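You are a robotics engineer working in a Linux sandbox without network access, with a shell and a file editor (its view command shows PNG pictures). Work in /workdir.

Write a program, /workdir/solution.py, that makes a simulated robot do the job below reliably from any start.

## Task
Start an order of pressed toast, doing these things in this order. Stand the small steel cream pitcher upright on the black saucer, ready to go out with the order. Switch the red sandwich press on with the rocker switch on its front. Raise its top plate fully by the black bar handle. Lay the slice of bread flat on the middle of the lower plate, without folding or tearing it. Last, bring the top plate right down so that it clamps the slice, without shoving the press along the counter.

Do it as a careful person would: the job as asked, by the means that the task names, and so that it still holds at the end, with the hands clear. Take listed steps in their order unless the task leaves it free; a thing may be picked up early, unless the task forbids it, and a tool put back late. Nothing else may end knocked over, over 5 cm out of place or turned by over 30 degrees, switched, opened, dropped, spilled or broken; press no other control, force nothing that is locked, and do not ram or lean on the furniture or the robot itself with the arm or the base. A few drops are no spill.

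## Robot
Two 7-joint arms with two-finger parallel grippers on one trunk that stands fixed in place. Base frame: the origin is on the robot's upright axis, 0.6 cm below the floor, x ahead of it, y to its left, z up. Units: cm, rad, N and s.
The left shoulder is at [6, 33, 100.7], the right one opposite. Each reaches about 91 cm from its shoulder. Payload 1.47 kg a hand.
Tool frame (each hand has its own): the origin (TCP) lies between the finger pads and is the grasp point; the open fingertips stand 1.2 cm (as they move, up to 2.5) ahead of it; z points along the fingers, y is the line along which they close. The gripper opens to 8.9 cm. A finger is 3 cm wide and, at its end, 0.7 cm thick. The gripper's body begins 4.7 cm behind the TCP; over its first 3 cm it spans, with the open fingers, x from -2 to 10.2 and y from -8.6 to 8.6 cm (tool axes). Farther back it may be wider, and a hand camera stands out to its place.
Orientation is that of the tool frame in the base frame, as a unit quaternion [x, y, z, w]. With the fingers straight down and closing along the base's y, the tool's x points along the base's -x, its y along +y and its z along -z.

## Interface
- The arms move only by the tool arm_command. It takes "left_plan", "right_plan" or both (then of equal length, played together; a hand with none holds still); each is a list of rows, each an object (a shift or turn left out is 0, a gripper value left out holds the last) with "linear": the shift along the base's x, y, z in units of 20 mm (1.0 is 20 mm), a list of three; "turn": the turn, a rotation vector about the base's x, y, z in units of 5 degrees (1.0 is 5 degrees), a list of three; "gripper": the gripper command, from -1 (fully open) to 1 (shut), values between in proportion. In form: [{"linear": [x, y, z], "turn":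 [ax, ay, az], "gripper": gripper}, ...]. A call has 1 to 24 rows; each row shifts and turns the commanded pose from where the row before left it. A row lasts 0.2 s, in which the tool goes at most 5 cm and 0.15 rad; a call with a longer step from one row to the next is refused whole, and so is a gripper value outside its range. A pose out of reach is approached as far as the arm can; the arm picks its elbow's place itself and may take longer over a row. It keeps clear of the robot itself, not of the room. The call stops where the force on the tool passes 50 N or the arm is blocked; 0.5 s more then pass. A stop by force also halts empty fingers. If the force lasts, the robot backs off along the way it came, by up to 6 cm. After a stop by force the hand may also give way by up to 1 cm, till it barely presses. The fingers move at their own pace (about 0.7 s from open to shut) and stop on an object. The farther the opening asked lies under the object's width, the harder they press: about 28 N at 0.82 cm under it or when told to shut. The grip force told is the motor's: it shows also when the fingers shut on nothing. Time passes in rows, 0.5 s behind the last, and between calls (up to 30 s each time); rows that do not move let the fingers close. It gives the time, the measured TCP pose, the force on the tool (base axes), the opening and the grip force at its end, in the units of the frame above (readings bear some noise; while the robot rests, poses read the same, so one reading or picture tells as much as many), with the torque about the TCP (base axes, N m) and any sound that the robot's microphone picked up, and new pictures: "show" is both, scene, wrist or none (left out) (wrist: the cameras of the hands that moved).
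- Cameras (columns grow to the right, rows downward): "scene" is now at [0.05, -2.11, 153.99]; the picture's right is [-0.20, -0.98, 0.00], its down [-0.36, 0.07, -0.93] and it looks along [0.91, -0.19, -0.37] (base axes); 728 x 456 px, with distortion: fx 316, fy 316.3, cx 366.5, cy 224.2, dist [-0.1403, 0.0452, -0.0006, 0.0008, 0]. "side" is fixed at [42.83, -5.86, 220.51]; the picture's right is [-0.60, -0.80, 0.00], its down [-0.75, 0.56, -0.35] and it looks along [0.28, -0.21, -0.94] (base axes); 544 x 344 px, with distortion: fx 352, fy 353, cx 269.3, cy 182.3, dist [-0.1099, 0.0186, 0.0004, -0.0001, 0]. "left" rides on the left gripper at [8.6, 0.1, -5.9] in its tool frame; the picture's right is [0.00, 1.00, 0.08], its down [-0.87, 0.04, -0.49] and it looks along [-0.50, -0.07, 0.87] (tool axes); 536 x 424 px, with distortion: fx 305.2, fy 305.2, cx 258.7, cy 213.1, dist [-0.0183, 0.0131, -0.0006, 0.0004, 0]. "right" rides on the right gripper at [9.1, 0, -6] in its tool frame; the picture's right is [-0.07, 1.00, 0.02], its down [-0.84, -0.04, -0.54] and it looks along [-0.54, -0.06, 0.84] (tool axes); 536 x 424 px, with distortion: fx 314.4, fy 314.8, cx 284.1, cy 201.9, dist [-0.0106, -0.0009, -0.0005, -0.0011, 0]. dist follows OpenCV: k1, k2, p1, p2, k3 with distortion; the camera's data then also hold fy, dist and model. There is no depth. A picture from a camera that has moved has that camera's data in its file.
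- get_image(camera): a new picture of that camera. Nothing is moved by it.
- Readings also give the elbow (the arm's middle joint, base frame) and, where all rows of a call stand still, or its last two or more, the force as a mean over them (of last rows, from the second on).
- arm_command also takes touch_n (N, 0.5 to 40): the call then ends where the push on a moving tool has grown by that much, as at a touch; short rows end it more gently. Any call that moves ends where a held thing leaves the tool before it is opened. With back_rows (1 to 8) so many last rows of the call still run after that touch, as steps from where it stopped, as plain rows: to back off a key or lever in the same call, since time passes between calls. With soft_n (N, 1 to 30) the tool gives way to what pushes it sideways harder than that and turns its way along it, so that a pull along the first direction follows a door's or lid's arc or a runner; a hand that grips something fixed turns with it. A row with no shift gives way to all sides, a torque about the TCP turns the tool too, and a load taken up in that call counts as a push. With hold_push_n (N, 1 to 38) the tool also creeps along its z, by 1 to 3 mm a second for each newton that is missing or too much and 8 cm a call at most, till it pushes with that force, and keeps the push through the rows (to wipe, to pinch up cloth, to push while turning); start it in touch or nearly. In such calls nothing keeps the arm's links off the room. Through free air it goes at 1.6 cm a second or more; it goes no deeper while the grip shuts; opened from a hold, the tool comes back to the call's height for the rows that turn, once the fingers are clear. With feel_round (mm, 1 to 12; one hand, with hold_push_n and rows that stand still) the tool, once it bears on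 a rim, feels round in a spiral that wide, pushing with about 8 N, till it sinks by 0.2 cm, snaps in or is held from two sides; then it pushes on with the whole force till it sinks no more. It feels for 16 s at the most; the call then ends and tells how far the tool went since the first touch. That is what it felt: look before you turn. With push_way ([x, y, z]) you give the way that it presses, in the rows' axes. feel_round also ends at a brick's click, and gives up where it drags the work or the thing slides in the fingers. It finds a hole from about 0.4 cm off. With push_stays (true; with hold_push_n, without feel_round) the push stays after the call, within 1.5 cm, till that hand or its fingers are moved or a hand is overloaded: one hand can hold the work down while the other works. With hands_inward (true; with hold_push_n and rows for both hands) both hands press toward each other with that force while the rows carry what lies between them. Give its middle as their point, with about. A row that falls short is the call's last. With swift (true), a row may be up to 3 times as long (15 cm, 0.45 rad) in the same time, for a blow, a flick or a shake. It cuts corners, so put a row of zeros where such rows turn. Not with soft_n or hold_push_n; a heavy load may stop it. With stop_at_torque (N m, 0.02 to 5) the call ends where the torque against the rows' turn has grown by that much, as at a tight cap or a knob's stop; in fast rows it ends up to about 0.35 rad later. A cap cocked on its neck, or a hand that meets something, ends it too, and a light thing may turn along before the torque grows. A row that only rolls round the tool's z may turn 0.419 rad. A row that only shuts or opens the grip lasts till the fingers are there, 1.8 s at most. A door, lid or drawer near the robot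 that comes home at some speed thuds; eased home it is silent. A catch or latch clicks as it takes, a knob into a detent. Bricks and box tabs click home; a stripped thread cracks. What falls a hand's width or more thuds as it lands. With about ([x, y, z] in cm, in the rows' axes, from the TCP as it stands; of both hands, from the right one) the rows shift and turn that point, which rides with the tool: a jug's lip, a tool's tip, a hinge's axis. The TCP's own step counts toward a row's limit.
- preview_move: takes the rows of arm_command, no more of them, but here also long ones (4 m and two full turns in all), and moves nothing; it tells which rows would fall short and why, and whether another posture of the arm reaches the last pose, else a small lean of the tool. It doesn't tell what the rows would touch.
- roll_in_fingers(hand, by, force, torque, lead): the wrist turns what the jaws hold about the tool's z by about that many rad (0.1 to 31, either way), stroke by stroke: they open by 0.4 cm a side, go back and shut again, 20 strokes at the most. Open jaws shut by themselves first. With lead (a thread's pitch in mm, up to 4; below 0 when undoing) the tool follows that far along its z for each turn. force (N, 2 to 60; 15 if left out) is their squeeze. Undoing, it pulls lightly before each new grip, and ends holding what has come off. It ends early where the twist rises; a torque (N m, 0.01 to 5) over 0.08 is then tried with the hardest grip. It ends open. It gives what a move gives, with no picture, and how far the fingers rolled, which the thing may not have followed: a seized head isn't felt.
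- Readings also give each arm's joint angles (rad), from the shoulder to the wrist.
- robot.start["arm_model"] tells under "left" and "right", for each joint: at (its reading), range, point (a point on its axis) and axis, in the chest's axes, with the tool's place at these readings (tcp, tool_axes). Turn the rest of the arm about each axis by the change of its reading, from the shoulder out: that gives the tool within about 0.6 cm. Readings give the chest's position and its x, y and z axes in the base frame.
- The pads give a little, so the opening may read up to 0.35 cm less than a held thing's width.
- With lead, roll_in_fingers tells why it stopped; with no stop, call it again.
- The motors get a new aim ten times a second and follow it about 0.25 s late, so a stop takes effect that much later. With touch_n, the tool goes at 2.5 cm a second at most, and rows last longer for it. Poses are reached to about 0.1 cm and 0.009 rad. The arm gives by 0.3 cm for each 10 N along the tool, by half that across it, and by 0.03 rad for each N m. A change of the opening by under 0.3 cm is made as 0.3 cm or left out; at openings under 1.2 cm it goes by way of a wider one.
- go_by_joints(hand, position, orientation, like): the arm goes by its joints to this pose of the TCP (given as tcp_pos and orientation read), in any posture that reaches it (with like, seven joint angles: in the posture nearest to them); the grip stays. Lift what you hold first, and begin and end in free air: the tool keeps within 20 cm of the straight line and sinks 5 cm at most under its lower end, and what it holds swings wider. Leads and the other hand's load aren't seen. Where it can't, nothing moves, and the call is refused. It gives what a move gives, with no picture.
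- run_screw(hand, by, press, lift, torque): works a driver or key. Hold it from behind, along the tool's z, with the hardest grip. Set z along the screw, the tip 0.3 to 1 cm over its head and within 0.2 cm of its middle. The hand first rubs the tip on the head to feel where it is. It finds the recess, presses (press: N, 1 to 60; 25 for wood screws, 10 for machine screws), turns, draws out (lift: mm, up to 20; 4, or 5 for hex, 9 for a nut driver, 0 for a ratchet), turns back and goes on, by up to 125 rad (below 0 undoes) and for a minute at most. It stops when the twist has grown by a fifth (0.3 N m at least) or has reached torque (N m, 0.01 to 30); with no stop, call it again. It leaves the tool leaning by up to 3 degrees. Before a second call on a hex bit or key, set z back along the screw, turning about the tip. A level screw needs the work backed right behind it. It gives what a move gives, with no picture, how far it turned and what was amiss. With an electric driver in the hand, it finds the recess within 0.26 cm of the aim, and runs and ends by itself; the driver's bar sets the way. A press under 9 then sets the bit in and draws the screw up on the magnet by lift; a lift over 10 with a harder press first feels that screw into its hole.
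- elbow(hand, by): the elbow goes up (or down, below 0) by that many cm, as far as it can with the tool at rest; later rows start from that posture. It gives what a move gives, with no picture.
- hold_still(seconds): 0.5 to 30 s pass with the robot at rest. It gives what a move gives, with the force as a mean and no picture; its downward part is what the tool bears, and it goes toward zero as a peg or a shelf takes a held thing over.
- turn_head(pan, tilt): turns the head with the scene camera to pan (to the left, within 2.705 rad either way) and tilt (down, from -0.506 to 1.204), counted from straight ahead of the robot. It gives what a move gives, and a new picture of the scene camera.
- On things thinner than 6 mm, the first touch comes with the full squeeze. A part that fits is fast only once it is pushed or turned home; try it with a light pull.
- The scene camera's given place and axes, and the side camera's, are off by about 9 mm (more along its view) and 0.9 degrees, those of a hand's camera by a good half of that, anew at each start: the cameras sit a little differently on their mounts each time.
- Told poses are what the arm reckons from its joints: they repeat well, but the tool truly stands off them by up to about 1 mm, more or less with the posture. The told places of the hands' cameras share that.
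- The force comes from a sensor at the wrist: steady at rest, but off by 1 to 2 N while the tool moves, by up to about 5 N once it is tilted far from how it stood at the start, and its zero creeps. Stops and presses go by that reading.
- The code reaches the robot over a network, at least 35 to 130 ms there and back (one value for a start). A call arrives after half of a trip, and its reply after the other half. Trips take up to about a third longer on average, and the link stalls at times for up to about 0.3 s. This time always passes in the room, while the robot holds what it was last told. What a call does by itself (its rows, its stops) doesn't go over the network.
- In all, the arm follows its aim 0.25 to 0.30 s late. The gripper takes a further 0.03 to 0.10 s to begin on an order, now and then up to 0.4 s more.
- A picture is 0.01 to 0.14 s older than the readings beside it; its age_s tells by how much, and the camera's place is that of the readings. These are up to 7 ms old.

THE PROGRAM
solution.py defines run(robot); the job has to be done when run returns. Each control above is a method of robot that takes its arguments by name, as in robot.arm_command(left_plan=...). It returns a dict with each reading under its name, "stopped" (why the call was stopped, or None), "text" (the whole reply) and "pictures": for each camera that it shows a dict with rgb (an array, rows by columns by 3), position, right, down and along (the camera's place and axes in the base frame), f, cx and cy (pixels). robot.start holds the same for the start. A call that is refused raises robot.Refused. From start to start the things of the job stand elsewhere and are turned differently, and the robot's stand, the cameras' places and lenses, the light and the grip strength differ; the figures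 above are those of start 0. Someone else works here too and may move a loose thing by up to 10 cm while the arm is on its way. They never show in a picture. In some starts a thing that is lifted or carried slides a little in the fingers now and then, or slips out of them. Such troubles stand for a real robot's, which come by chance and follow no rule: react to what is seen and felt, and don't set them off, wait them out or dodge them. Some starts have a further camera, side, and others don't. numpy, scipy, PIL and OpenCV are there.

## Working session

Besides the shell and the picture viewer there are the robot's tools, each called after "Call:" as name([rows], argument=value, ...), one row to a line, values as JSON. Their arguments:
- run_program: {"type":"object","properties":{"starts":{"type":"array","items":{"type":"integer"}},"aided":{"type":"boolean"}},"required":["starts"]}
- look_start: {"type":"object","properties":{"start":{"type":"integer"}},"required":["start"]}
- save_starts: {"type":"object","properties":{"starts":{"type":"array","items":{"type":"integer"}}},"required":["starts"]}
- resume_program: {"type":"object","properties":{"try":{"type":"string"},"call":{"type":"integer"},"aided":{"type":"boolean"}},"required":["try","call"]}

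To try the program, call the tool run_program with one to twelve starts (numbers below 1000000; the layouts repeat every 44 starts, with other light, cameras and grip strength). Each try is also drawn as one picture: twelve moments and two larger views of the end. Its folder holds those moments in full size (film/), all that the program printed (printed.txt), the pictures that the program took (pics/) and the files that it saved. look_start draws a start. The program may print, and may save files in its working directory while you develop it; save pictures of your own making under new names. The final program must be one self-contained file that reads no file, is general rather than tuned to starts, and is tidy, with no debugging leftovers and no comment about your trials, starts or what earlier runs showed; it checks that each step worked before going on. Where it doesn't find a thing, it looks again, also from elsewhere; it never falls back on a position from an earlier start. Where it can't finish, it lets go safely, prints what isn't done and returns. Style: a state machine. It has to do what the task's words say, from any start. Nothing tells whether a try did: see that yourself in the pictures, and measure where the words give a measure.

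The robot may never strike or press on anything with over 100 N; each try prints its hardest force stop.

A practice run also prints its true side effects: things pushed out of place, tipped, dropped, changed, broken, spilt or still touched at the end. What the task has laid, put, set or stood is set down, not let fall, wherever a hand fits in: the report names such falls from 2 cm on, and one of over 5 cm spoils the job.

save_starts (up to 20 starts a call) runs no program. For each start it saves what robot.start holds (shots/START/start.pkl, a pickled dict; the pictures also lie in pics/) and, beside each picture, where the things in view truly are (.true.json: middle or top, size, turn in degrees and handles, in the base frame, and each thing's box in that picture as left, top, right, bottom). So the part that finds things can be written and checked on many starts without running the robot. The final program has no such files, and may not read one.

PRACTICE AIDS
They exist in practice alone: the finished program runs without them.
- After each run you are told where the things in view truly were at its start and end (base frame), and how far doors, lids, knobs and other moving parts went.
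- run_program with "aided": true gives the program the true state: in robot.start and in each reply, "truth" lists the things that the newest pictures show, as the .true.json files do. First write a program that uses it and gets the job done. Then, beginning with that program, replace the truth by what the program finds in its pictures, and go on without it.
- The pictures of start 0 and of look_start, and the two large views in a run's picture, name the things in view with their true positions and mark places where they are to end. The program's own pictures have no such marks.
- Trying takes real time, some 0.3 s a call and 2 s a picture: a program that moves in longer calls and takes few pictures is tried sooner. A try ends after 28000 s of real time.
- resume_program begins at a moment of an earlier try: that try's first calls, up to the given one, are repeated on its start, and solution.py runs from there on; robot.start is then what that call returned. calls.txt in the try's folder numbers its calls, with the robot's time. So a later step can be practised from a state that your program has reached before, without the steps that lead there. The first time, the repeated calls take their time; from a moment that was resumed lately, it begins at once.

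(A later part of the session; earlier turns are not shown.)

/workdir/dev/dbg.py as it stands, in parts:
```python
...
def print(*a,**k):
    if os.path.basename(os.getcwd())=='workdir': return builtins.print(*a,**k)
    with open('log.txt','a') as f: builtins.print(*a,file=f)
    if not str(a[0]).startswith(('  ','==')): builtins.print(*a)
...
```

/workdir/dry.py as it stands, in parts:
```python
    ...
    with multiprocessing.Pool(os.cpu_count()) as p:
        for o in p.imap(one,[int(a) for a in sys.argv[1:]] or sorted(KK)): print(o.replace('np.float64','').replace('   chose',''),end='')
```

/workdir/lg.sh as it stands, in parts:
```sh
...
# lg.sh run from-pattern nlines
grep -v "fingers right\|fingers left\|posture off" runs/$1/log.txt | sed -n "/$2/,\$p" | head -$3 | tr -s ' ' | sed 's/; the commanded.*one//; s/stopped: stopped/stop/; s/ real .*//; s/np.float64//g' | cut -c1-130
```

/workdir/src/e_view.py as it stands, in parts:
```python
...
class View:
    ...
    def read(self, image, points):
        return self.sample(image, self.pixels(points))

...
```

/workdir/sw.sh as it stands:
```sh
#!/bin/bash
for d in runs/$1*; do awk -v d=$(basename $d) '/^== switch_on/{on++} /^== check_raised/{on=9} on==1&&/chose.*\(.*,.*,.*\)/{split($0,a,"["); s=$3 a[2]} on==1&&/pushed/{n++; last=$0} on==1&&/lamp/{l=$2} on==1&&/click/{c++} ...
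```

Call:
run_program(starts=[335,182,358,365,372,379,339,340,341], aided=true)

```text
start 335: the program ran to its end; ended at 331 s after 183 calls; force stops 0; side effects: none; picture: runs/060_start335/film.png
truly, at the start (base frame, cm): cream pitcher middle [80.1, 5.5, 95.5], turned 97.0 degrees; saucer middle [70.2, 25.6, 92.1], turned 150.0 degrees; sandwich press switch middle [56.6, -26.0, 94.0], turned to -7.0 degrees (shut -7.0, open 7.0); sandwich press plate middle [69.8, -17.4, 100.4], turned to -0.0 degrees (shut 0.0, open 100.0); slice of bread middle [59.8, 8.1, 91.7]; sugar pourer middle [31.4, -62.2, 141.0], turned -177.0 degrees; sugar pourer middle [22.9, -61.7, 141.0], turned 141.0 degrees; sugar pourer middle [40.3, -63.0, 141.0], turned -158.0 degrees; grape bin lid middle [34.3, -70.4, 117.6], turned to -0.0 degrees (shut 0.0, open 85.0); sugar pourer middle [13.8, -61.0, 141.0], turned 170.0 degrees; berry bin lid middle [23.1, -69.6, 117.6], turned to -0.0 degrees (shut 0.0, open 85.0); sugar pourer lid middle [22.9, -61.6, 146.9], turned to -0.0 degrees (shut 0.0, open 100.0); bowl middle [55.4, -44.9, 93.4], turned 160.0 degrees; sugar pourer lid middle [13.8, -61.0, 146.9], turned to -0.0 degrees (shut 0.0, open 100.0); sugar pourer middle [5.4, -60.3, 141.0], turned 172.0 degrees; sugar pourer middle [31.0, -71.7, 141.0], turned -175.0 degrees
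truly, at the end (base frame, cm): cream pitcher middle [70.3, 27.1, 96.4], turned 97.0 degrees; saucer middle [70.2, 25.6, 92.1], turned 150.0 degrees; sandwich press switch middle [57.4, -25.1, 93.8], turned to 7.0 degrees (shut -7.0, open 7.0); sandwich press plate middle [70.2, -15.7, 100.8], turned to 1.8 degrees (shut 0.0, open 100.0); slice of bread middle [70.2, -15.7, 97.5]; oat ring knob middle [79.1, -43.8, 117.6], turned to 0.0 degrees (shut 0.0, open 300.0); sugar pourer middle [40.3, -63.0, 141.0], turned -158.0 degrees; corn flake knob middle [77.7, -63.7, 117.6], turned to 0.0 degrees (shut 0.0, open 300.0); sugar pourer middle [31.4, -62.2, 141.0], turned -177.0 degrees; bowl middle [55.4, -44.9, 93.4], turned 160.0 degrees; oat ring hopper lid middle [90.7, -44.6, 152.8], turned 86.0 degrees; grape bin lid middle [34.3, -70.4, 117.6], turned to -0.0 degrees (shut 0.0, open 85.0); sugar pourer middle [22.9, -61.7, 141.0], turned 141.0 degrees; sugar pourer middle [31.0, -71.7, 141.0], turned -175.0 degrees; sandwich press middle [72.4, -16.0, 94.4], turned -98.0 degrees
truly, parts that move: sandwich press switch turns from -7 (shut) to 7 (open) degrees: -7 at the start, -7 to 7 on the way, 7 at the end; sandwich press plate turns from 0 (shut) to 100 (open) degrees: -0 at the start, -0 to 100 on the way, 1.8 at the end; grape bin lid turns from 0 (shut) to 85 (open) degrees: -0 at the start, -0 to -0 on the way, -0 at the end; berry bin lid turns from 0 (shut) to 85 (open) degrees: -0 at the start, -0 to -0 on the way, -0 at the end; sugar pourer lid turns from 0 (shut) to 100 (open) degrees: -0 at the start, -0 to -0 on the way, -0 at the end; sugar pourer lid turns from 0 (shut) to 100 (open) degrees: -0 at the start, -0 to -0 on the way, -0 at the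 end; oat ring knob turns from 0 (shut) to 300 (open) degrees: 0 at the start, 0 to 0 on the way, 0 at the end; sugar pourer lid turns from 0 (shut) to 100 (open) degrees: -0 at the start, -0 to -0 on the way, -0 at the end
Done: the pitcher is on the saucer, and the press is on and shut on the slice.

start 182: the program ran to its end; ended at 342 s after 189 calls; force stops 0; side effects: none; picture: runs/060_start182/film.png
truly, at the start (base frame, cm): cream pitcher middle [57.0, 18.0, 95.2], turned 91.0 degrees; saucer middle [45.0, 35.7, 91.8], turned -95.0 degrees; sandwich press switch middle [42.3, -20.5, 93.7], turned to -7.0 degrees (shut -7.0, open 7.0); sandwich press plate middle [52.5, -8.4, 100.1], turned to -0.0 degrees (shut 0.0, open 100.0); slice of bread middle [39.3, 16.9, 91.4]; sugar pourer middle [29.1, -55.3, 140.9], turned -150.0 degrees; sugar pourer middle [20.2, -55.8, 140.9], turned -169.0 degrees; oat ring knob middle [64.8, -30.7, 117.2], turned to 0.0 degrees (shut 0.0, open 300.0); soup kettle lid middle [75.8, 29.2, 123.2], turned -54.0 degrees; sugar pourer lid middle [29.1, -55.2, 147.0], turned to -0.0 degrees (shut 0.0, open 100.0); bowl middle [49.4, -38.1, 93.1], turned -138.0 degrees; sugar pourer lid middle [20.2, -55.7, 147.0], turned to -0.0 degrees (shut 0.0, open 100.0); soup kettle heat dial middle [61.7, 18.9, 95.9], turned to 210.0 degrees (shut 210.0, open 0.0); sugar pourer middle [11.7, -56.5, 140.9], turned 149.0 degrees; berry bin lid middle [13.0, -64.3, 117.2], turned to -0.0 degrees (shut 0.0, open 85.0); corn flake knob middle [66.2, -50.7, 117.2], turned to 0.0 degrees (shut 0.0, open 300.0)
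truly, at the end (base frame, cm): cream pitcher middle [45.6, 37.1, 96.1], turned 88.0 degrees; saucer middle [45.0, 35.7, 91.8], turned -95.0 degrees; sandwich press plate middle [52.5, -7.0, 100.4], turned to 1.7 degrees (shut 0.0, open 100.0); slice of bread middle [52.3, -7.1, 97.2]; oatmeal box middle [76.5, 2.7, 156.0], turned -86.0 degrees; oatmeal box middle [75.7, 13.2, 156.0], turned -86.0 degrees; rice puffs box middle [75.0, 23.6, 156.0], turned -86.0 degrees; rice puffs box middle [74.2, 34.1, 156.0], turned -86.0 degrees; oat ring hopper lid middle [76.3, -29.9, 152.5], turned 94.0 degrees
truly, parts that move: sandwich press switch turns from -7 (shut) to 7 (open) degrees: -7 at the start, -7 to 7 on the way, 7 at the end; sandwich press plate turns from 0 (shut) to 100 (open) degrees: -0 at the start, -0 to 100 on the way, 1.7 at the end; oat ring knob turns from 0 (shut) to 300 (open) degrees: 0 at the start, 0 to 0 on the way, 0 at the end; sugar pourer lid turns from 0 (shut) to 100 (open) degrees: -0 at the start, -0 to -0 on the way, -0 at the end; sugar pourer lid turns from 0 (shut) to 100 (open) degrees: -0 at the start, -0 to -0 on the way, -0 at the end; soup kettle heat dial turns from 210 (shut) to 0 (open) degrees: 210 at the start, 210 to 210 on the way, 210 at the end; berry bin lid turns from 0 (shut) to 85 (open) degrees: -0 at the start, -0 to -0 on the way, -0 at the end; corn flake knob turns from 0 (shut) to 300 (open) degrees: 0 at the start, 0 to 0 on the way, 0 at the end
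Done: the pitcher is on the saucer, and the press is on and shut on the slice.

start 358: the program ran to its end; ended at 364 s after 196 calls; force stops 0; side effects: none; picture: runs/060_start358/film.png
truly, at the start (base frame, cm): cream pitcher middle [57.0, 18.0, 95.2], turned 91.0 degrees; saucer middle [45.0, 35.7, 91.8], turned -95.0 degrees; sandwich press switch middle [42.3, -20.5, 93.7], turned to -7.0 degrees (shut -7.0, open 7.0); sandwich press plate middle [52.5, -8.4, 100.1], turned to -0.0 degrees (shut 0.0, open 100.0); slice of bread middle [39.3, 16.9, 91.4]; sugar pourer middle [29.1, -55.3, 140.9], turned -150.0 degrees; sugar pourer middle [20.2, -55.8, 140.9], turned -169.0 degrees; grape bin lid middle [24.2, -63.5, 117.2], turned to -0.0 degrees (shut 0.0, open 85.0); oat ring knob middle [64.8, -30.7, 117.2], turned to 0.0 degrees (shut 0.0, open 300.0); soup kettle lid middle [75.8, 29.2, 123.2], turned -54.0 degrees; sugar pourer lid middle [29.1, -55.2, 147.0], turned to -0.0 degrees (shut 0.0, open 100.0); bowl middle [49.4, -38.1, 93.1], turned -138.0 degrees; soup kettle heat dial middle [61.7, 18.9, 95.9], turned to 210.0 degrees (shut 210.0, open 0.0); sugar pourer middle [11.7, -56.5, 140.9], turned 149.0 degrees; berry bin lid middle [13.0, -64.3, 117.2], turned to -0.0 degrees (shut 0.0, open 85.0); grape jelly portion middle [25.9, -68.2, 110.6], turned 179.0 degrees
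truly, at the end (base frame, cm): cream pitcher middle [45.1, 37.1, 96.1], turned 86.0 degrees; saucer middle [45.0, 35.7, 91.8], turned -95.0 degrees; sandwich press plate middle [52.6, -7.0, 100.4], turned to 1.7 degrees (shut 0.0, open 100.0); slice of bread middle [52.3, -7.1, 97.2]; oatmeal box middle [76.5, 2.7, 156.0], turned -86.0 degrees; oatmeal box middle [75.7, 13.2, 156.0], turned -86.0 degrees; rice puffs box middle [75.0, 23.6, 156.0], turned -86.0 degrees; rice puffs box middle [74.2, 34.1, 156.0], turned -86.0 degrees; oat ring hopper lid middle [76.3, -29.9, 152.5], turned 94.0 degrees
truly, parts that move: sandwich press switch turns from -7 (shut) to 7 (open) degrees: -7 at the start, -7 to 7 on the way, 7 at the end; sandwich press plate turns from 0 (shut) to 100 (open) degrees: -0 at the start, -0 to 100 on the way, 1.7 at the end; grape bin lid turns from 0 (shut) to 85 (open) degrees: -0 at the start, -0 to -0 on the way, -0 at the end; oat ring knob turns from 0 (shut) to 300 (open) degrees: 0 at the start, 0 to 0 on the way, 0 at the end; sugar pourer lid turns from 0 (shut) to 100 (open) degrees: -0 at the start, -0 to -0 on the way, -0 at the end; soup kettle heat dial turns from 210 (shut) to 0 (open) degrees: 210 at the start, 210 to 210 on the way, 210 at the end; berry bin lid turns from 0 (shut) to 85 (open) degrees: -0 at the start, -0 to -0 on the way, -0 at the end; corn flake knob turns from 0 (shut) to 300 (open) degrees: 0 at the start, 0 to 0 on the way, 0 at the end
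Done: the pitcher is on the saucer, and the press is on and shut on the slice.

start 365: the program ran to its end; ended at 305 s after 175 calls; force stops 0; side effects: none; picture: runs/060_start365/film.png
truly, at the start (base frame, cm): cream pitcher middle [79.7, 12.3, 95.3], turned 87.0 degrees; saucer middle [62.4, 34.1, 91.9], turned -132.0 degrees; sandwich press switch middle [55.3, -19.8, 93.6], turned to -7.0 degrees (shut -7.0, open 7.0); sandwich press plate middle [68.9, -11.7, 100.1], turned to -0.0 degrees (shut 0.0, open 100.0); slice of bread middle [57.4, 13.1, 91.4]; sugar pourer middle [32.9, -60.0, 141.5], turned -176.0 degrees; sugar pourer middle [24.4, -59.6, 141.5], turned 142.0 degrees; sugar pourer middle [41.8, -60.6, 141.5], turned -157.0 degrees; grape bin lid middle [35.9, -68.1, 117.3], turned to -0.0 degrees (shut 0.0, open 85.0); sugar pourer middle [15.3, -59.2, 141.5], turned 171.0 degrees; sugar pourer lid middle [32.9, -59.9, 148.3], turned to -0.0 degrees (shut 0.0, open 100.0); sugar pourer lid middle [24.4, -59.6, 148.3], turned to -0.0 degrees (shut 0.0, open 100.0); sugar pourer lid middle [41.8, -60.6, 148.3], turned to -0.0 degrees (shut 0.0, open 100.0); sugar pourer middle [6.9, -58.6, 141.5], turned 173.0 degrees; sugar pourer lid middle [15.3, -59.1, 148.3], turned to -0.0 degrees (shut 0.0, open 100.0); sugar pourer middle [32.7, -69.5, 141.5], turned -174.0 degrees
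truly, at the end (base frame, cm): cream pitcher middle [62.7, 35.8, 96.2], turned 87.0 degrees; saucer middle [62.4, 34.1, 91.9], turned -132.0 degrees; sandwich press switch middle [55.8, -19.7, 93.5], turned to 7.0 degrees (shut -7.0, open 7.0); sandwich press plate middle [69.2, -11.2, 100.5], turned to 1.8 degrees (shut 0.0, open 100.0); slice of bread middle [69.0, -11.4, 97.3]; second sandwich press plate top [69.8, -11.3, 96.6], turned -102.0 degrees; oat ring knob middle [80.2, -40.6, 117.3], turned to 0.0 degrees (shut 0.0, open 300.0); sugar pourer middle [41.8, -60.6, 141.5], turned -157.0 degrees; sugar pourer lid middle [41.8, -60.6, 148.3], turned to -0.0 degrees (shut 0.0, open 100.0); sugar pourer middle [32.9, -60.0, 141.5], turned -176.0 degrees; corn flake knob middle [79.2, -60.6, 117.3], turned to 0.0 degrees (shut 0.0, open 300.0); sugar pourer lid middle [32.9, -59.9, 148.3], turned to -0.0 degrees (shut 0.0, open 100.0); bowl middle [59.0, -44.0, 93.2], turned 104.0 degrees; grape bin lid middle [35.9, -68.1, 117.3], turned to -0.0 degrees (shut 0.0, open 85.0); oat ring hopper lid middle [91.8, -41.3, 152.6], turned 87.0 degrees; sugar pourer middle [24.4, -59.6, 141.5], turned 142.0 degrees
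truly, parts that move: sandwich press switch turns from -7 (shut) to 7 (open) degrees: -7 at the start, -7 to 7 on the way, 7 at the end; sandwich press plate turns from 0 (shut) to 100 (open) degrees: -0 at the start, -0 to 100 on the way, 1.8 at the end; grape bin lid turns from 0 (shut) to 85 (open) degrees: -0 at the start, -0 to -0 on the way, -0 at the end; sugar pourer lid turns from 0 (shut) to 100 (open) degrees: -0 at the start, -0 to -0 on the way, -0 at the end; sugar pourer lid turns from 0 (shut) to 100 (open) degrees: -0 at the start, -0 to -0 on the way, -0 at the end; sugar pourer lid turns from 0 (shut) to 100 (open) degrees: -0 at the start, -0 to -0 on the way, -0 at the end; sugar pourer lid turns from 0 (shut) to 100 (open) degrees: -0 at the start, -0 to -0 on the way, -0 at the end; oat ring knob turns from 0 (shut) to 300 (open) degrees: 0 at the start, 0 to 0 on the way, 0 at the end
Done: the pitcher is on the saucer, and the press is on and shut on the slice.

start 372: the program ran to its end; ended at 419 s after 231 calls; force stops 0; side effects: none; picture: runs/060_start372/film.png
truly, at the start (base frame, cm): cream pitcher middle [85.5, 7.8, 96.0], turned 75.0 degrees; saucer middle [75.3, 26.9, 92.6], turned -93.0 degrees; sandwich press switch middle [61.1, -23.5, 94.3], turned to -7.0 degrees (shut -7.0, open 7.0); sandwich press plate middle [75.1, -16.3, 100.9], turned to -0.0 degrees (shut 0.0, open 100.0); slice of bread middle [67.1, 8.7, 92.2]; sugar pourer middle [29.5, -59.1, 141.5], turned 140.0 degrees; sugar pourer middle [38.0, -59.7, 141.5], turned -177.0 degrees; sugar pourer middle [20.4, -58.4, 141.5], turned 170.0 degrees; berry bin lid middle [29.6, -67.0, 118.1], turned to -0.0 degrees (shut 0.0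, open 85.0); sugar pourer middle [46.9, -60.6, 141.5], turned -159.0 degrees; sugar pourer lid middle [29.5, -59.1, 147.5], turned to -0.0 degrees (shut 0.0, open 100.0); grape bin lid middle [40.8, -67.9, 118.1], turned to -0.0 degrees (shut 0.0, open 85.0); sugar pourer lid middle [38.0, -59.6, 147.5], turned to -0.0 degrees (shut 0.0, open 100.0); sugar pourer middle [12.0, -57.6, 141.5], turned 172.0 degrees; sugar pourer lid middle [20.4, -58.3, 147.5], turned to -0.0 degrees (shut 0.0, open 100.0); sugar pourer lid middle [46.9, -60.5, 147.5], turned to -0.0 degrees (shut 0.0, open 100.0)
truly, at the end (base frame, cm): cream pitcher middle [75.9, 28.2, 96.9], turned 64.0 degrees; saucer middle [75.3, 26.9, 92.6], turned -93.0 degrees; sandwich press switch middle [61.2, -21.5, 94.3], turned to 7.0 degrees (shut -7.0, open 7.0); sandwich press plate middle [74.6, -12.9, 101.3], turned to 2.0 degrees (shut 0.0, open 100.0); slice of bread middle [74.5, -12.9, 98.0]; sugar pourer middle [46.9, -60.6, 141.5], turned -159.0 degrees; sugar pourer lid middle [46.9, -60.5, 147.5], turned to -0.0 degrees (shut 0.0, open 100.0); sugar pourer middle [38.0, -59.7, 141.5], turned -177.0 degrees; sugar pourer lid middle [38.0, -59.6, 147.5], turned to -0.0 degrees (shut 0.0, open 100.0); sugar pourer middle [29.5, -59.1, 141.5], turned 140.0 degrees; sugar pourer lid middle [29.5, -59.1, 147.5], turned to -0.0 degrees (shut 0.0, open 100.0); sugar pourer middle [46.3, -69.7, 141.5], turned 163.0 degrees; sugar pourer middle [37.6, -69.2, 141.5], turned -176.0 degrees; oat ring knob middle [85.8, -41.6, 118.0], turned to 0.0 degrees (shut 0.0, open 300.0); grape bin lid middle [40.8, -67.9, 118.1], turned to -0.0 degrees (shut 0.0, open 85.0); sugar pourer middle [20.4, -58.4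, 141.5], turned 170.0 degrees
truly, parts that move: sandwich press switch turns from -7 (shut) to 7 (open) degrees: -7 at the start, -7 to 7 on the way, 7 at the end; sandwich press plate turns from 0 (shut) to 100 (open) degrees: -0 at the start, -0 to 100 on the way, 2 at the end; berry bin lid turns from 0 (shut) to 85 (open) degrees: -0 at the start, -0 to -0 on the way, -0 at the end; sugar pourer lid turns from 0 (shut) to 100 (open) degrees: -0 at the start, -0 to -0 on the way, -0 at the end; grape bin lid turns from 0 (shut) to 85 (open) degrees: -0 at the start, -0 to -0 on the way, -0 at the end; sugar pourer lid turns from 0 (shut) to 100 (open) degrees: -0 at the start, -0 to -0 on the way, -0 at the end; sugar pourer lid turns from 0 (shut) to 100 (open) degrees: -0 at the start, -0 to -0 on the way, -0 at the end; sugar pourer lid turns from 0 (shut) to 100 (open) degrees: -0 at the start, -0 to -0 on the way, -0 at the end
lower_plate: stopped in row 13 (right hand): the held thing left the tool; the commanded pose is now the measured one
Done: the pitcher is on the saucer, and the press is on and shut on the slice.

start 379: the program ran to its end; ended at 324 s after 183 calls; force stops 0; side effects: none; picture: runs/060_start379/film.png
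truly, at the start (base frame, cm): cream pitcher middle [80.1, 5.5, 95.5], turned 97.0 degrees; saucer middle [70.2, 25.6, 92.1], turned 150.0 degrees; sandwich press switch middle [56.6, -26.0, 94.0], turned to -7.0 degrees (shut -7.0, open 7.0); sandwich press plate middle [69.8, -17.4, 100.4], turned to -0.0 degrees (shut 0.0, open 100.0); slice of bread middle [59.8, 8.1, 91.7]; sugar pourer middle [31.4, -62.2, 141.0], turned -177.0 degrees; sugar pourer middle [22.9, -61.7, 141.0], turned 141.0 degrees; sugar pourer middle [40.3, -63.0, 141.0], turned -158.0 degrees; sugar pourer lid middle [31.4, -62.1, 146.9], turned to -0.0 degrees (shut 0.0, open 100.0); grape bin lid middle [34.3, -70.4, 117.6], turned to -0.0 degrees (shut 0.0, open 85.0); sugar pourer middle [13.8, -61.0, 141.0], turned 170.0 degrees; berry bin lid middle [23.1, -69.6, 117.6], turned to -0.0 degrees (shut 0.0, open 85.0); sugar pourer lid middle [22.9, -61.6, 146.9], turned to -0.0 degrees (shut 0.0, open 100.0); sugar pourer lid middle [40.3, -62.9, 146.9], turned to -0.0 degrees (shut 0.0, open 100.0); bowl middle [55.4, -44.9, 93.4], turned 160.0 degrees; sugar pourer lid middle [13.8, -61.0, 146.9], turned to -0.0 degrees (shut 0.0, open 100.0)
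truly, at the end (base frame, cm): cream pitcher middle [70.2, 27.0, 96.4], turned 97.0 degrees; saucer middle [70.2, 25.6, 92.1], turned 150.0 degrees; sandwich press switch middle [57.4, -24.8, 93.8], turned to 7.0 degrees (shut -7.0, open 7.0); sandwich press plate middle [70.2, -15.4, 100.8], turned to 1.8 degrees (shut 0.0, open 100.0); slice of bread middle [69.9, -15.5, 97.5]; oat ring knob middle [79.1, -43.8, 117.6], turned to 0.0 degrees (shut 0.0, open 300.0); sugar pourer middle [40.3, -63.0, 141.0], turned -158.0 degrees; sugar pourer lid middle [40.3, -62.9, 146.9], turned to -0.0 degrees (shut 0.0, open 100.0); corn flake knob middle [77.7, -63.7, 117.6], turned to 0.0 degrees (shut 0.0, open 300.0); sugar pourer middle [31.4, -62.2, 141.0], turned -177.0 degrees; bowl middle [55.4, -44.9, 93.4], turned 160.0 degrees; sugar pourer lid middle [31.4, -62.1, 146.9], turned to -0.0 degrees (shut 0.0, open 100.0); oat ring hopper lid middle [90.7, -44.6, 152.8], turned 86.0 degrees; sugar pourer middle [39.7, -72.1, 141.0], turned 164.0 degrees; grape bin lid middle [34.3, -70.4, 117.6], turned to -0.0 degrees (shut 0.0, open 85.0); sugar pourer middle [22.9, -61.7, 141.0], turned 141.0 degrees
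truly, parts that move: sandwich press switch turns from -7 (shut) to 7 (open) degrees: -7 at the start, -7 to 7 on the way, 7 at the end; sandwich press plate turns from 0 (shut) to 100 (open) degrees: -0 at the start, -0 to 100 on the way, 1.8 at the end; sugar pourer lid turns from 0 (shut) to 100 (open) degrees: -0 at the start, -0 to -0 on the way, -0 at the end; grape bin lid turns from 0 (shut) to 85 (open) degrees: -0 at the start, -0 to -0 on the way, -0 at the end; berry bin lid turns from 0 (shut) to 85 (open) degrees: -0 at the start, -0 to -0 on the way, -0 at the end; sugar pourer lid turns from 0 (shut) to 100 (open) degrees: -0 at the start, -0 to -0 on the way, -0 at the end; sugar pourer lid turns from 0 (shut) to 100 (open) degrees: -0 at the start, -0 to -0 on the way, -0 at the end; sugar pourer lid turns from 0 (shut) to 100 (open) degrees: -0 at the start, -0 to -0 on the way, -0 at the end
Done: the pitcher is on the saucer, and the press is on and shut on the slice.

start 339: the program ran to its end; ended at 282 s after 144 calls; force stops 0; side effects: none; picture: runs/060_start339/film.png
truly, at the start (base frame, cm): cream pitcher middle [71.0, 14.4, 95.5], turned 99.0 degrees; saucer middle [51.3, 32.0, 92.0], turned 99.0 degrees; sandwich press switch middle [49.7, -22.7, 93.7], turned to -7.0 degrees (shut -7.0, open 7.0); sandwich press plate middle [60.2, -10.9, 100.3], turned to -0.0 degrees (shut 0.0, open 100.0); slice of bread middle [50.0, 13.4, 91.6]; sugar pourer middle [32.5, -56.6, 141.1], turned -158.0 degrees; sugar pourer middle [23.6, -55.8, 141.1], turned -177.0 degrees; grape bin lid middle [26.5, -64.0, 117.5], turned to -0.0 degrees (shut 0.0, open 85.0); sugar pourer middle [15.1, -55.4, 141.1], turned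 141.0 degrees; sugar pourer lid middle [32.5, -56.6, 147.1], turned to -0.0 degrees (shut 0.0, open 100.0); bowl middle [47.3, -39.6, 93.3], turned 127.0 degrees; sugar pourer lid middle [23.6, -55.7, 147.1], turned to -0.0 degrees (shut 0.0, open 100.0); sugar pourer lid middle [15.2, -55.3, 147.1], turned to -0.0 degrees (shut 0.0, open 100.0); sugar pourer middle [6.0, -54.7, 141.1], turned 171.0 degrees; oat ring knob middle [71.3, -37.3, 117.5], turned to 0.0 degrees (shut 0.0, open 300.0); sugar pourer middle [14.5, -64.7, 141.1], turned 177.0 degrees
truly, at the end (base frame, cm): cream pitcher middle [51.1, 33.7, 96.4], turned 99.0 degrees; saucer middle [51.3, 32.0, 92.0], turned 99.0 degrees; sandwich press plate middle [60.3, -10.9, 100.7], turned to 1.8 degrees (shut 0.0, open 100.0); slice of bread middle [60.2, -10.7, 97.4]; oat ring knob middle [71.3, -37.3, 117.5], turned to 0.0 degrees (shut 0.0, open 300.0); sugar pourer middle [32.5, -56.6, 141.1], turned -158.0 degrees; sugar pourer lid middle [32.5, -56.6, 147.1], turned to -0.0 degrees (shut 0.0, open 100.0); corn flake knob middle [69.9, -57.3, 117.5], turned to 0.0 degrees (shut 0.0, open 300.0); sugar pourer middle [23.6, -55.8, 141.1], turned -177.0 degrees; sugar pourer lid middle [23.6, -55.7, 147.1], turned to -0.0 degrees (shut 0.0, open 100.0); rice puffs box middle [89.7, 25.6, 156.5], turned -94.0 degrees; rice puffs box middle [89.0, 15.1, 156.5], turned -94.0 degrees; bran flakes box middle [90.5, 36.0, 156.5], turned -94.0 degrees; sugar pourer middle [15.1, -55.4, 141.1], turned 141.0 degrees; soup kettle lid middle [83.5, 33.8, 123.5], turned -88.0 degrees; oatmeal box middle [88.3, 4.6, 156.5], turned -94.0 degrees
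truly, parts that move: sandwich press switch turns from -7 (shut) to 7 (open) degrees: -7 at the start, -7 to 7 on the way, 7 at the end; sandwich press plate turns from 0 (shut) to 100 (open) degrees: -0 at the start, -0 to 100 on the way, 1.8 at the end; grape bin lid turns from 0 (shut) to 85 (open) degrees: -0 at the start, -0 to -0 on the way, -0 at the end; sugar pourer lid turns from 0 (shut) to 100 (open) degrees: -0 at the start, -0 to -0 on the way, -0 at the end; sugar pourer lid turns from 0 (shut) to 100 (open) degrees: -0 at the start, -0 to -0 on the way, -0 at the end; sugar pourer lid turns from 0 (shut) to 100 (open) degrees: -0 at the start, -0 to -0 on the way, -0 at the end; oat ring knob turns from 0 (shut) to 300 (open) degrees: 0 at the start, 0 to 0 on the way, 0 at the end; corn flake knob turns from 0 (shut) to 300 (open) degrees: 0 at the start, 0 to 0 on the way, 0 at the end
Done: the pitcher is on the saucer, and the press is on and shut on the slice.

start 340: the program ran to its end; ended at 279 s after 147 calls; force stops 0; side effects: none; picture: runs/060_start340/film.png
truly, at the start (base frame, cm): cream pitcher middle [76.4, 8.3, 95.1], turned 100.0 degrees; saucer middle [65.2, 32.0, 91.7], turned -99.0 degrees; sandwich press switch middle [61.3, -30.3, 93.4], turned to -7.0 degrees (shut -7.0, open 7.0); sandwich press plate middle [68.9, -16.4, 99.9], turned to -0.0 degrees (shut 0.0, open 100.0); slice of bread middle [62.9, 13.6, 91.2]; sugar pourer middle [29.4, -70.5, 140.6], turned 144.0 degrees; sugar pourer middle [37.9, -70.5, 140.6], turned -174.0 degrees; sugar pourer middle [20.2, -70.3, 140.6], turned 174.0 degrees; bowl middle [60.2, -47.5, 93.0], turned 164.0 degrees; sugar pourer middle [46.8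, -70.8, 140.6], turned -155.0 degrees
truly, at the end (base frame, cm): cream pitcher middle [65.2, 33.8, 96.0], turned 100.0 degrees; saucer middle [65.2, 32.0, 91.7], turned -99.0 degrees; sandwich press plate middle [69.0, -16.4, 100.3], turned to 1.6 degrees (shut 0.0, open 100.0); slice of bread middle [68.9, -16.6, 97.0]
truly, parts that move: sandwich press switch turns from -7 (shut) to 7 (open) degrees: -7 at the start, -7 to 7 on the way, 7 at the end; sandwich press plate turns from 0 (shut) to 100 (open) degrees: -0 at the start, -0 to 100 on the way, 1.6 at the end; soup kettle heat dial turns from 210 (shut) to 0 (open) degrees: 210 at the start, 210 to 210 on the way, 210 at the end; soup drawer slides from 0 (shut) to 340 (open) mm: 0 at the start, 0 to 0 on the way, 0 at the end; waffle drawer slides from 0 (shut) to 340 (open) mm: 0 at the start, 0 to 0 on the way, 0 at the end; oat ring knob turns from 0 (shut) to 300 (open) degrees: 0 at the start, 0 to 0 on the way, 0 at the end; cereal drawer slides from 0 (shut) to 340 (open) mm: 0 at the start, 0 to 0 on the way, 0 at the end; corn flake knob turns from 0 (shut) to 300 (open) degrees: 0 at the start, 0 to 0 on the way, 0 at the end
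Done: the pitcher is on the saucer, and the press is on and shut on the slice.

start 341: the program ran to its end; ended at 316 s after 169 calls; force stops 0; side effects: none; picture: runs/060_start341/film.png
truly, at the start (base frame, cm): cream pitcher middle [78.0, 21.2, 95.0], turned 86.0 degrees; saucer middle [65.1, 45.4, 91.6], turned 5.0 degrees; sandwich press switch middle [59.6, -15.3, 93.3], turned to -7.0 degrees (shut -7.0, open 7.0); sandwich press plate middle [70.8, -4.2, 99.8], turned to -0.0 degrees (shut 0.0, open 100.0); slice of bread middle [58.2, 19.8, 91.2]; sugar pourer middle [35.7, -67.8, 141.1], turned 151.0 degrees; sugar pourer middle [44.2, -66.8, 141.1], turned -167.0 degrees; sugar pourer middle [26.7, -68.8, 141.1], turned -179.0 degrees; sugar pourer middle [53.1, -66.0, 141.1], turned -148.0 degrees; sugar pourer lid middle [35.8, -67.7, 147.7], turned to -0.0 degrees (shut 0.0, open 100.0); sugar pourer middle [18.3, -69.5, 141.1], turned -178.0 degrees; berry bin lid middle [37.3, -75.6, 118.1], turned to 8.3 degrees (shut 0.0, open 85.0); sugar pourer lid middle [44.2, -66.7, 147.7], turned to -0.0 degrees (shut 0.0, open 100.0); sugar pourer lid middle [26.7, -68.7, 147.7], turned to -0.0 degrees (shut 0.0, open 100.0); batter cup middle [55.5, 58.1, 96.0], turned -164.0 degrees; grape bin lid middle [48.5, -74.3, 117.1], turned to -0.0 degrees (shut 0.0, open 85.0)
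truly, at the end (base frame, cm): cream pitcher middle [65.2, 46.9, 95.9], turned 76.0 degrees; saucer middle [65.1, 45.4, 91.6], turned 5.0 degrees; sandwich press switch middle [59.1, -15.1, 93.3], turned to 7.0 degrees (shut -7.0, open 7.0); sandwich press plate middle [70.6, -4.1, 100.2], turned to 1.8 degrees (shut 0.0, open 100.0); slice of bread middle [70.5, -4.2, 97.0]; second sandwich press plate top [71.1, -4.1, 96.3], turned -90.0 degrees
truly, parts that move: sandwich press switch turns from -7 (shut) to 7 (open) degrees: -7 at the start, -7 to 7 on the way, 7 at the end; sandwich press plate turns from 0 (shut) to 100 (open) degrees: -0 at the start, -0 to 100 on the way, 1.8 at the end; sugar pourer lid turns from 0 (shut) to 100 (open) degrees: -0 at the start, -0 to -0 on the way, -0 at the end; berry bin lid turns from 0 (shut) to 85 (open) degrees: 8.3 at the start, 8.3 to 8.3 on the way, 8.3 at the end; sugar pourer lid turns from 0 (shut) to 100 (open) degrees: -0 at the start, -0 to -0 on the way, -0 at the end; sugar pourer lid turns from 0 (shut) to 100 (open) degrees: -0 at the start, -0 to -0 on the way, -0 at the end; grape bin lid turns from 0 (shut) to 85 (open) degrees: -0 at the start, -0 to -0 on the way, -0 at the end; soup kettle heat dial turns from 210 (shut) to 0 (open) degrees: 210 at the start, 210 to 210 on the way, 210 at the end
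Done: the pitcher is on the saucer, and the press is on and shut on the slice.
```

```bash
cd /workdir && ./sw.sh 060; sed -n '/^== check_raised/,$p' runs/060_start372/log.txt | grep -v "fingers" | tr -s ' ' | sed 's/np.float64//g; s/; the commanded.*one//' | cut -c1-150 | grep -v "found slice\|shut w\|slid\| up w" ; grep -h "headroom" runs/060_start372/log.txt | head -6; grep "arc\|chose.*(.*,.*,.*,.*,.*,.*)" runs/054_start240/log.txt | tr -s ' '| cut -c1-130
```

```text
060_start182 8 1 205.333 5.8(40, 30, -60)] pushed 0.8 [-10.82 -1.64 4.2 ] [ 1.51 -0.1 -0.76]
060_start335 2 1 213.05252 4.01(50, 25, -45)] pushed 0.4 [-4.38 0.33 0.7 ] [ 0.9 0.07 -0.3 ]
060_start339 2 1 213.21951 5.87(-30, 5, 30)] pushed 0.4 [-5.06 0.72 2.6 ] [ 0.93 -0.08 -0.2 ]
060_start340 2 1 193.1685 6.7(30, 30, -60)] pushed 0.4 [-3.5 -0.75 1.7 ] [ 0.65 -0.08 -0.26]
060_start341 2 1 203.95538 1.9(30, 10, -30)] pushed 0.4 [-5. -0.08 2.1 ] [ 1.13 -0.04 -0.37]
060_start358 11 1 199.44725 5.82(40, 30, -60)] pushed 0.6 [-8.15 -1.3 4.7 ] [ 1.87 -0.17 -0.42]
060_start365 2 1 191.47421 2.71(40, 15, -30)] pushed 0.4 [-3.64 1.28 0.3 ] [ 1.31 -0.05 -0.45]
060_start372 2 1 196.12766 2.57(40, 20, -45)] pushed 0.4 [-1.05 -1.51 1.3 ] [ 1.46 -0.13 -0.34]
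060_start379 1 1 198.66019 4.16(50, 25, -45)] pushed 0.2 [-0.83 0.19 0.5 ] [ 1.05 -0.02 -0.11]
== check_raised call 126 t 211.6 real 340
 plate 1.00 0.65 [0.65]
 chose left 0.26 [(-15, 70)] [ 1.19 0.31 -0.6 1.32 -0.07 0.87 0.36]
 found press <[ 89.95 -15.74 91.5 ] -9.9> 0.75 err [-0.25 -0.04 0.05] -0.0
 headroom 0.6 overreach 1.9
== draw_press call 132 t 220.2 real 358
 chose left 2.06 (0, 20, 40, 90, 0, 0.5) [ 1.84 0.38 -1.12 1.99 -1.67 0.38 0.65]
 drawn 2.1000000000000005 [12.6 -5. -0.8]
== check_raised call 141 t 241.5 real 425
 plate 1.00 0.64 [0.64]
 chose left 0.26 [(-15, 70)] [ 1.19 0.3 -0.59 1.33 -0.07 0.86 0.36]
 found press <[ 88.18 -15.66 91.5 ] -11.1> 0.67 err [-0.12 -0.06 0.05] 0.0
 headroom 0.5 overreach 0.1
== raise_plate call 147 t 249.0 real 441
 chose right 7.47 (-6.5, 20, 0, -90, 0, 1.4) [ 0.79 -0.3 -0.17 2.55 -1.79 0.81 0.61]
 arc 0.0 60.0 58.4 [ 4.06 0.59 -5. ] [0. 0. 0.]
 arc 60.0 92.0 89.7 [3.18 0.93 4.6 ] [-0.08 0.01 0.34]
 arc 92.0 95.79576823745003 93.2 [4.09 2.03 8.3 ] [0. 0. 0.]
== check_raised call 164 t 287.5 real 525
 plate 0.00 0.91 [0.42 0.71]
 chose left 0.24 [(-15, 70)] [ 1.14 0.22 -0.48 1.41 -0.18 0.85 0.43]
 found press <[ 88.16 -15.69 91.5 ] -11.1> 0.96 err [-0.14 -0.09 0.05] -0.2
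 headroom 0.4 overreach 0.1
== check_slice call 171 t 297.9 real 541
 chose left 0.21 [(0, 70)] [ 0.77 -0.16 -0.27 2.23 -0.73 0.49 0.97]
 chose left 5.68 [(<[60.89 11.99 91.5 ] -4.4>, -34.443007325521165, 75)] [ 0.29 0.33 0.06 1.41 0.06 1.15 -0.3 ]
== lay_slice call 181 t 319.2 real 623
 chose right 1.94 [(array([61.21, 11.2 , 93.4 ]), 10.556992674478833, -90)] [-0.15 0.39 1.15 1.92 -1.56 0.84 0.13]
== check_slice call 204 t 362.5 real 893
 chose right 0.18 [(0, 70)] [-1.24 -0.57 1.44 1.91 0.45 0.63 0.18]
 found press <[ 88.32 -15.85 91.5 ] -11.4> 0.93 err [ 0.02 -0.25 0.05] -0.4
== lower_plate call 208 t 367.6 real 904
 chose right 9.91 (-6.5, 20, -2, -90, 6, 2.3) [ 0.72 0.76 -0.91 1.28 0.3 -0.24 -1.29]
 arc 100.0 92.0 92.3 [4.8 0.97 5. ] [0. 0. 0.]
 stopped: stopped in row 13 (right hand): the held thing left the tool [array([ 4.5, 1.7, -4.8])]
 lost w 2.21 g 12.1 F [ 4.5 1.7 -4.8] (array([ 6.29, -27.94, 4.67]), array([17.48, 17.92, 6.5 ]))
lower_plate: stopped in row 13 (right hand): the held thing left the tool
== check_lowered call 225 t 410.2 real 979
 plate 0.97 0.59 [0.59]
Done: the pitcher is on the saucer, and the press is on and shut on the slice.
   headroom -5.1 overreach -0.9
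   headroom -4.9 knob [32.57 -9.84 26.5 ]
   headroom -2.5 overreach 0.6
   headroom -2.5 knob [32.57 -9.84 26.5 ]
   headroom 0.3 overreach 1.9
   headroom 0.4 knob [32.57 -9.79 26.5 ]
 chose right 2.13 (0, 20, 40, -90, 0, 0.5) [-0.05 -0.14 0.68 2.36 -1.72 0.7 0.64]
 chose right 2.16 (0, 20, 40, -90, 0, 0.5) [-0.1 -0.25 0.74 2.43 -1.69 0.63 0.65]
 chose right 6.59 (-6.5, 20, 0, -90, 0, 1.4) [-0.77 -0.84 1.47 2.7 0.86 -0.27 -1.34]
 arc 0.0 60.0 58.5 [ 2.64 3.23 -6.6 ] [0. 0. 0.]
 arc 60.0 92.0 89.5 [1.31 4.04 4.5 ] [-0.2 0.18 0.3 ]
 arc 92.0 96.3370430273824 93.8 [2.37 5.01 8.8 ] [0. 0. 0.]
 chose right 9.38 (-6.5, 20, -2, -90, 6, 2.3) [ 0.65 0.7 -0.82 1.31 0.06 -0.29 -1.15]
 arc 100.0 92.0 92.3 [3.04 0.63 3.7 ] [0. 0. 0.]
 arc 92.0 60.0 61.8 [ 2.14 0.6 -5.6 ] [ 0.01 -0.06 0.37]
 arc 60.0 1.3 1.8 [ 0.92 0.63 -0.5 ] [0. 0. 0.]
```

```bash
cd /workdir && for s in 182 358; do sed -n '/^== check_press/,/^== raise_plate/p' runs/060_start$s/log.txt | grep -v "fingers\|POSTURE\|ease\|plate \|TOUCH\|(.*, 70)" | tr -s ' ' | sed 's/np.float64//g; s/; the commanded.*one//' | cut -c1-110; grep felt runs/060_start$s/log.txt; done; grep -h "ease" runs/060_start335/log.txt runs/060_start182/log.txt | awk '{$1="";$2="";print}' | tr -s ' ' | awk 'NR%2==0'
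```

```text
== check_press call 36 t 73.9 real 129
 found press <[66.63 -7.22 90.66] 5.2> 0.76 err [ 0.13 -0.22 -0.09] -0.5
 headroom -1.3 overreach -16.5
 headroom -1.7 knob [ 32.7 -10. 26.54]
== shift_press call 42 t 82.0 real 140
 no route right [ 0.52 0.49 -1.13 2.04 1.7 1.84 2.16]
 no route right [ 0.52 0.49 -1.13 2.04 1.7 1.83 -0.98]
 chose right 2.78 [(-40, 5, 120)] [ 0.61 0.3 -1.12 2.27 1.78 1.63 -0.28]
== check_press call 67 t 122.4 real 204
 found press <[66.46 -5.16 90.66] 7.8> 0.74 err [ 0.16 -0.26 -0.09] -0.6
 headroom 0.2 overreach -15.8
 headroom 0.2 knob [ 32.7 -10. 26.54]
== switch_on call 79 t 139.7 real 228
 chose right 5.8 [(40, 30, -60)] [-0.94 -0.31 0.26 2.92 -1.77 -1.17 -0.47]
 pushed 0.2 [-2.16 -0.31 -0.2 ] [ 1.01 -0.09 -0.25]
 pushed 0.4 [-2.75 0.58 -0.2 ] [ 1.14 -0.02 -0.41]
 pushed 0.6 [-5.27 -0.18 -0.3 ] [ 1.34 -0.04 -0.61]
 pushed 0.8 [-7.94 -1.94 0.9 ] [ 1.45 -0.11 -0.81]
 lamp 5.627079 0.0
 pushed 0.2 [-2.15 0.5 -0.2 ] [ 1.16 -0.03 -0.27]
 pushed 0.4 [-2.66 0.47 0. ] [ 1.33 -0.06 -0.45]
 pushed 0.6 [-4.46 0.61 1. ] [ 1.46 -0.09 -0.64]
 heard: click 101
 pushed 0.8 [-10.82 -1.64 4.2 ] [ 1.51 -0.1 -0.76]
 lamp 205.333 0.0
== check_raised call 104 t 177.9 real 295
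 found press <[66.51 -5.08 90.66] 8.1> 0.75 err [ 0.21 -0.18 0.01] -0.5
 headroom 0.2 overreach -15.7
   felt 90.66152421464874 -0.1305856043798599 [-0.19 26.37 -0.79]
== check_press call 36 t 76.0 real 120
 found press <[66.19 -6.98 90.71] 5.7> 0.67 err [-0.31 0.02 -0.04] -0.0
 headroom -1.8 overreach -16.8
 headroom -1.7 knob [ 32.56 -10.22 26.49]
== shift_press call 42 t 85.1 real 134
 no route right [ 0.52 0.49 -1.13 2.04 1.69 1.84 2.16]
 no route right [ 0.62 0.3 -1.13 2.27 1.77 1.63 -0.28]
 no route right [ 0.53 0.49 -1.13 2.04 1.69 1.84 -0.98]
 chose right 2.59 [(-30, 15, -105)] [ 0.55 0.4 -1.11 2.02 1.58 1.71 2.21]
== check_press call 68 t 129.0 real 214
 found press <[65.96 -5.07 90.71] 7.8> 0.66 err [-0.24 0.03 -0.04] -0.0
 headroom 0.1 overreach -16.2
 headroom 0.1 knob [ 32.56 -10.22 26.49]
== switch_on call 78 t 144.3 real 236
 chose right 5.82 [(40, 30, -60)] [-0.95 -0.33 0.25 2.94 -1.78 -1.18 -0.47]
 pushed 0.2 [-2.07 -1.13 0.6 ] [ 1.31 -0.04 -0.22]
 pushed 0.4 [-4.17 -0.94 0.3 ] [ 1.51 -0.06 -0.4 ]
 pushed 0.6 [-3.46 -0.94 -0.5 ] [ 1.68 -0.03 -0.64]
 pushed 0.8 [-5.81 -1.12 3.5 ] [ 1.81 -0.05 -0.67]
 lamp 11.963585 0.0
 pushed 0.2 [-2.17 -1.11 0.7 ] [ 1.62 -0.09 -0.23]
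 pushed 0.4 [-2.34 -0.89 0.1 ] [ 1.79 -0.14 -0.45]
 pushed 0.6 [-5.63 -2.76 1. ] [ 1.97 -0.2 -0.67]
 pushed 0.8 [-10.56 -2.69 6.4 ] [ 1.98 -0.2 -0.68]
 lamp 5.5026665 0.0
 pushed 0.2 [-4.13 -0.64 4.6 ] [ 1.63 -0.16 -0.04]
 pushed 0.4 [-7.49 -0.89 6.6 ] [ 1.68 -0.14 -0.14]
 heard: click 108
 pushed 0.6 [-8.15 -1.3 4.7 ] [ 1.87 -0.17 -0.42]
 lamp 199.44725 0.0
== check_raised call 111 t 196.7 real 323
 found press <[66.16 -4.79 90.71] 8.6> 0.65 err [-0.24 0.11 0.06] 0.0
 headroom 0.4 overreach -15.8
   felt 90.71196929600151 0.13471880341610643 [ 0.3  25.79 -0.88]
 [0. 0.04 0.02] [-1.59 -3.79 -0.9 ]
 [0.05 0.08 0.03] [ 0.61 -6.1 -0.8 ]
 [0.15 0.19 0.02] [ 1.85 -8.71 -0.6 ]
 [0.23 0.28 0.04] [ 3.24 -10.57 -0.5 ]
 [0.28 0.61 0.09] [ 4.26 -12.1 -0.1 ]
 [ 0.21 0.83 -0.08] [ 1.65 -13.85 -1.3 ]
 [ 0.24 1.33 -0.03] [ 3.2 -12.41 -1.3 ]
 [0.27 1.67 0.01] [ 3. -12.96 -1.5 ]
 [0.24 1.95 0.04] [ 1.87 -13.9 -0.6 ]
 [-0.01 0.03 -0.01] [-0.04 -2.61 0.2 ]
 [-0.03 0.05 0. ] [-0.54 -5.88 -0.1 ]
 [0.02 0.13 0. ] [ 2.21 -9.84 -0.7 ]
 [0.06 0.33 0.03] [ 4.28 -11.34 -0.7 ]
 [0.15 0.65 0.08] [ 4.24 -11.84 0.3 ]
 [0.13 1.05 0.09] [ 3.62 -11.98 -0.1 ]
 [0.07 1.63 0.1 ] [ 3.73 -10.79 0.7 ]
 [0.16 1.91 0.08] [ 3.64 -10.68 0.5 ]
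```

```bash
cd /workdir && python3 - <<'E'
import glob,re,numpy as np
rows=[]
for d in sorted(glob.glob('runs/04[789]*')+glob.glob('runs/05[45]*')+glob.glob('runs/060*')):
    L=open(d+'/log.txt').read().split('\n')
    try: k=next(i for i,l in enumerate(L) if 'pushed' in l)
    except StopIteration: continue
    ch=[l for l in L[:k] if 'chose' in l][-1]; fp=[l for l in L[:k] if 'found press' in l][-1]
    e=[float(x) for x in re.findall(r'-?\d+\.\d*',fp.split('err')[1])]
    P=[]
    for l in L[k:]:
        if 'lamp' in l: break
        if 'pushed' in l: P.append([float(x) for x in re.findall(r'-?\d+\.\d*',l)][1:])
    j=next(i for i in range(k,len(L)) if 'lamp' in L[i])
    ck=[i for i in range(k-2,j) if 'click' in L[i]]
    P=np.array(P)
    rows.append((e[2],d[5:].replace('_start',':'),ch.split()[1][0],re.search(r'\(.*?\)',ch)[0].replace(' ',''),'dy %.2f'%(e[1]-.448*e[3]),len(P),'ok' if ck else 'FAIL','Fmax %.0f %.0f'%(-P[:,0].min(),P[:,2].max()),'sink1 %.2f'%P[0,5], 'c1' if ck and ck[0]<k else ''))
for r in sorted(rows,key=lambda r:(r[3],r[0])):
    if r[-1]!='c1': print(*r)
print(sum(r[-1]=='c1' for r in rows))
E
```

```text
-0.01 060:339 l (-30,5,30) dy 0.07 2 ok Fmax 5 3 sink1 -0.03 
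0.02 048:163 l (-30,5,30) dy -0.08 4 ok Fmax 12 11 sink1 -0.11 
0.07 048:149 l (-30,5,30) dy -0.24 3 ok Fmax 5 2 sink1 -0.08 
0.07 047:105 l (10,35,120) dy 0.19 4 ok Fmax 9 10 sink1 -0.12 
0.01 060:341 l (30,10,-30) dy 0.12 2 ok Fmax 5 3 sink1 -0.10 
0.07 055:338 l (30,10,-30) dy 0.07 2 ok Fmax 5 4 sink1 -0.06 
0.13 048:77 l (30,10,-30) dy -0.25 2 ok Fmax 4 2 sink1 -0.01 
0.15 049:224 r (30,15,-45) dy -0.15 2 ok Fmax 2 4 sink1 -0.06 
0.02 054:242 r (30,20,-45) dy -0.12 2 ok Fmax 6 3 sink1 -0.08 
0.03 049:234 r (30,20,-45) dy -0.16 2 ok Fmax 5 3 sink1 -0.10 
0.06 054:279 r (30,20,-45) dy -0.13 2 ok Fmax 5 3 sink1 -0.08 
0.13 049:223 r (30,20,-45) dy 0.23 2 ok Fmax 5 3 sink1 -0.03 
0.06 060:340 r (30,30,-60) dy 0.11 2 ok Fmax 5 4 sink1 -0.01 
0.05 047:112 r (30,50,-30) dy 0.12 2 ok Fmax 7 5 sink1 0.01 
0.07 047:156 r (30,50,-30) dy 0.02 3 ok Fmax 13 12 sink1 0.00 
0.03 060:365 l (40,15,-30) dy 0.02 2 ok Fmax 5 2 sink1 0.00 
0.08 055:321 l (40,15,-30) dy 0.11 2 ok Fmax 4 3 sink1 -0.02 
-0.13 054:240 r (40,20,-45) dy -0.05 2 ok Fmax 3 1 sink1 -0.07 
0.02 055:336 r (40,20,-45) dy 0.03 2 ok Fmax 5 3 sink1 -0.07 
0.05 060:372 r (40,20,-45) dy -0.15 2 ok Fmax 2 4 sink1 -0.04 
0.04 055:318 r (40,30,-45) dy -0.02 2 ok Fmax 5 3 sink1 -0.08 
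-0.09 060:182 r (40,30,-60) dy 0.01 4 FAIL Fmax 8 1 sink1 -0.25 
-0.06 049:182 r (40,30,-60) dy 0.01 4 FAIL Fmax 4 3 sink1 -0.28 
-0.04 060:358 r (40,30,-60) dy 0.03 4 FAIL Fmax 6 4 sink1 -0.22 
-0.08 047:119 r (40,50,-15) dy -0.03 4 ok Fmax 21 21 sink1 0.05 
0.01 047:75 r (40,50,-15) dy 0.03 4 ok Fmax 21 17 sink1 -0.00 
0.05 055:310 l (50,15,-30) dy -0.10 2 ok Fmax 6 3 sink1 0.04 
-0.05 055:335 r (50,20,-30) dy -0.19 4 FAIL Fmax 5 2 sink1 -0.10 
0.05 049:238 r (50,20,-30) dy -0.07 2 ok Fmax 13 5 sink1 -0.06 
0.08 049:225 r (50,20,-30) dy -0.10 2 ok Fmax 9 3 sink1 -0.06 
0.15 049:221 r (50,20,-30) dy -0.08 2 ok Fmax 8 3 sink1 -0.07 
0.05 060:335 r (50,25,-45) dy -0.09 2 ok Fmax 5 2 sink1 -0.05 
0.06 054:241 r (50,25,-45) dy 0.34 2 ok Fmax 4 3 sink1 -0.07 
0.01 048:88 r (50,5,-15) dy -0.03 2 ok Fmax 10 5 sink1 -0.02 
-0.09 048:182 r (60,25,-30) dy -0.02 4 FAIL Fmax 5 3 sink1 -0.19 
-0.03 047:138 r (60,25,-30) dy -0.04 4 FAIL Fmax 3 2 sink1 -0.17 
21
```

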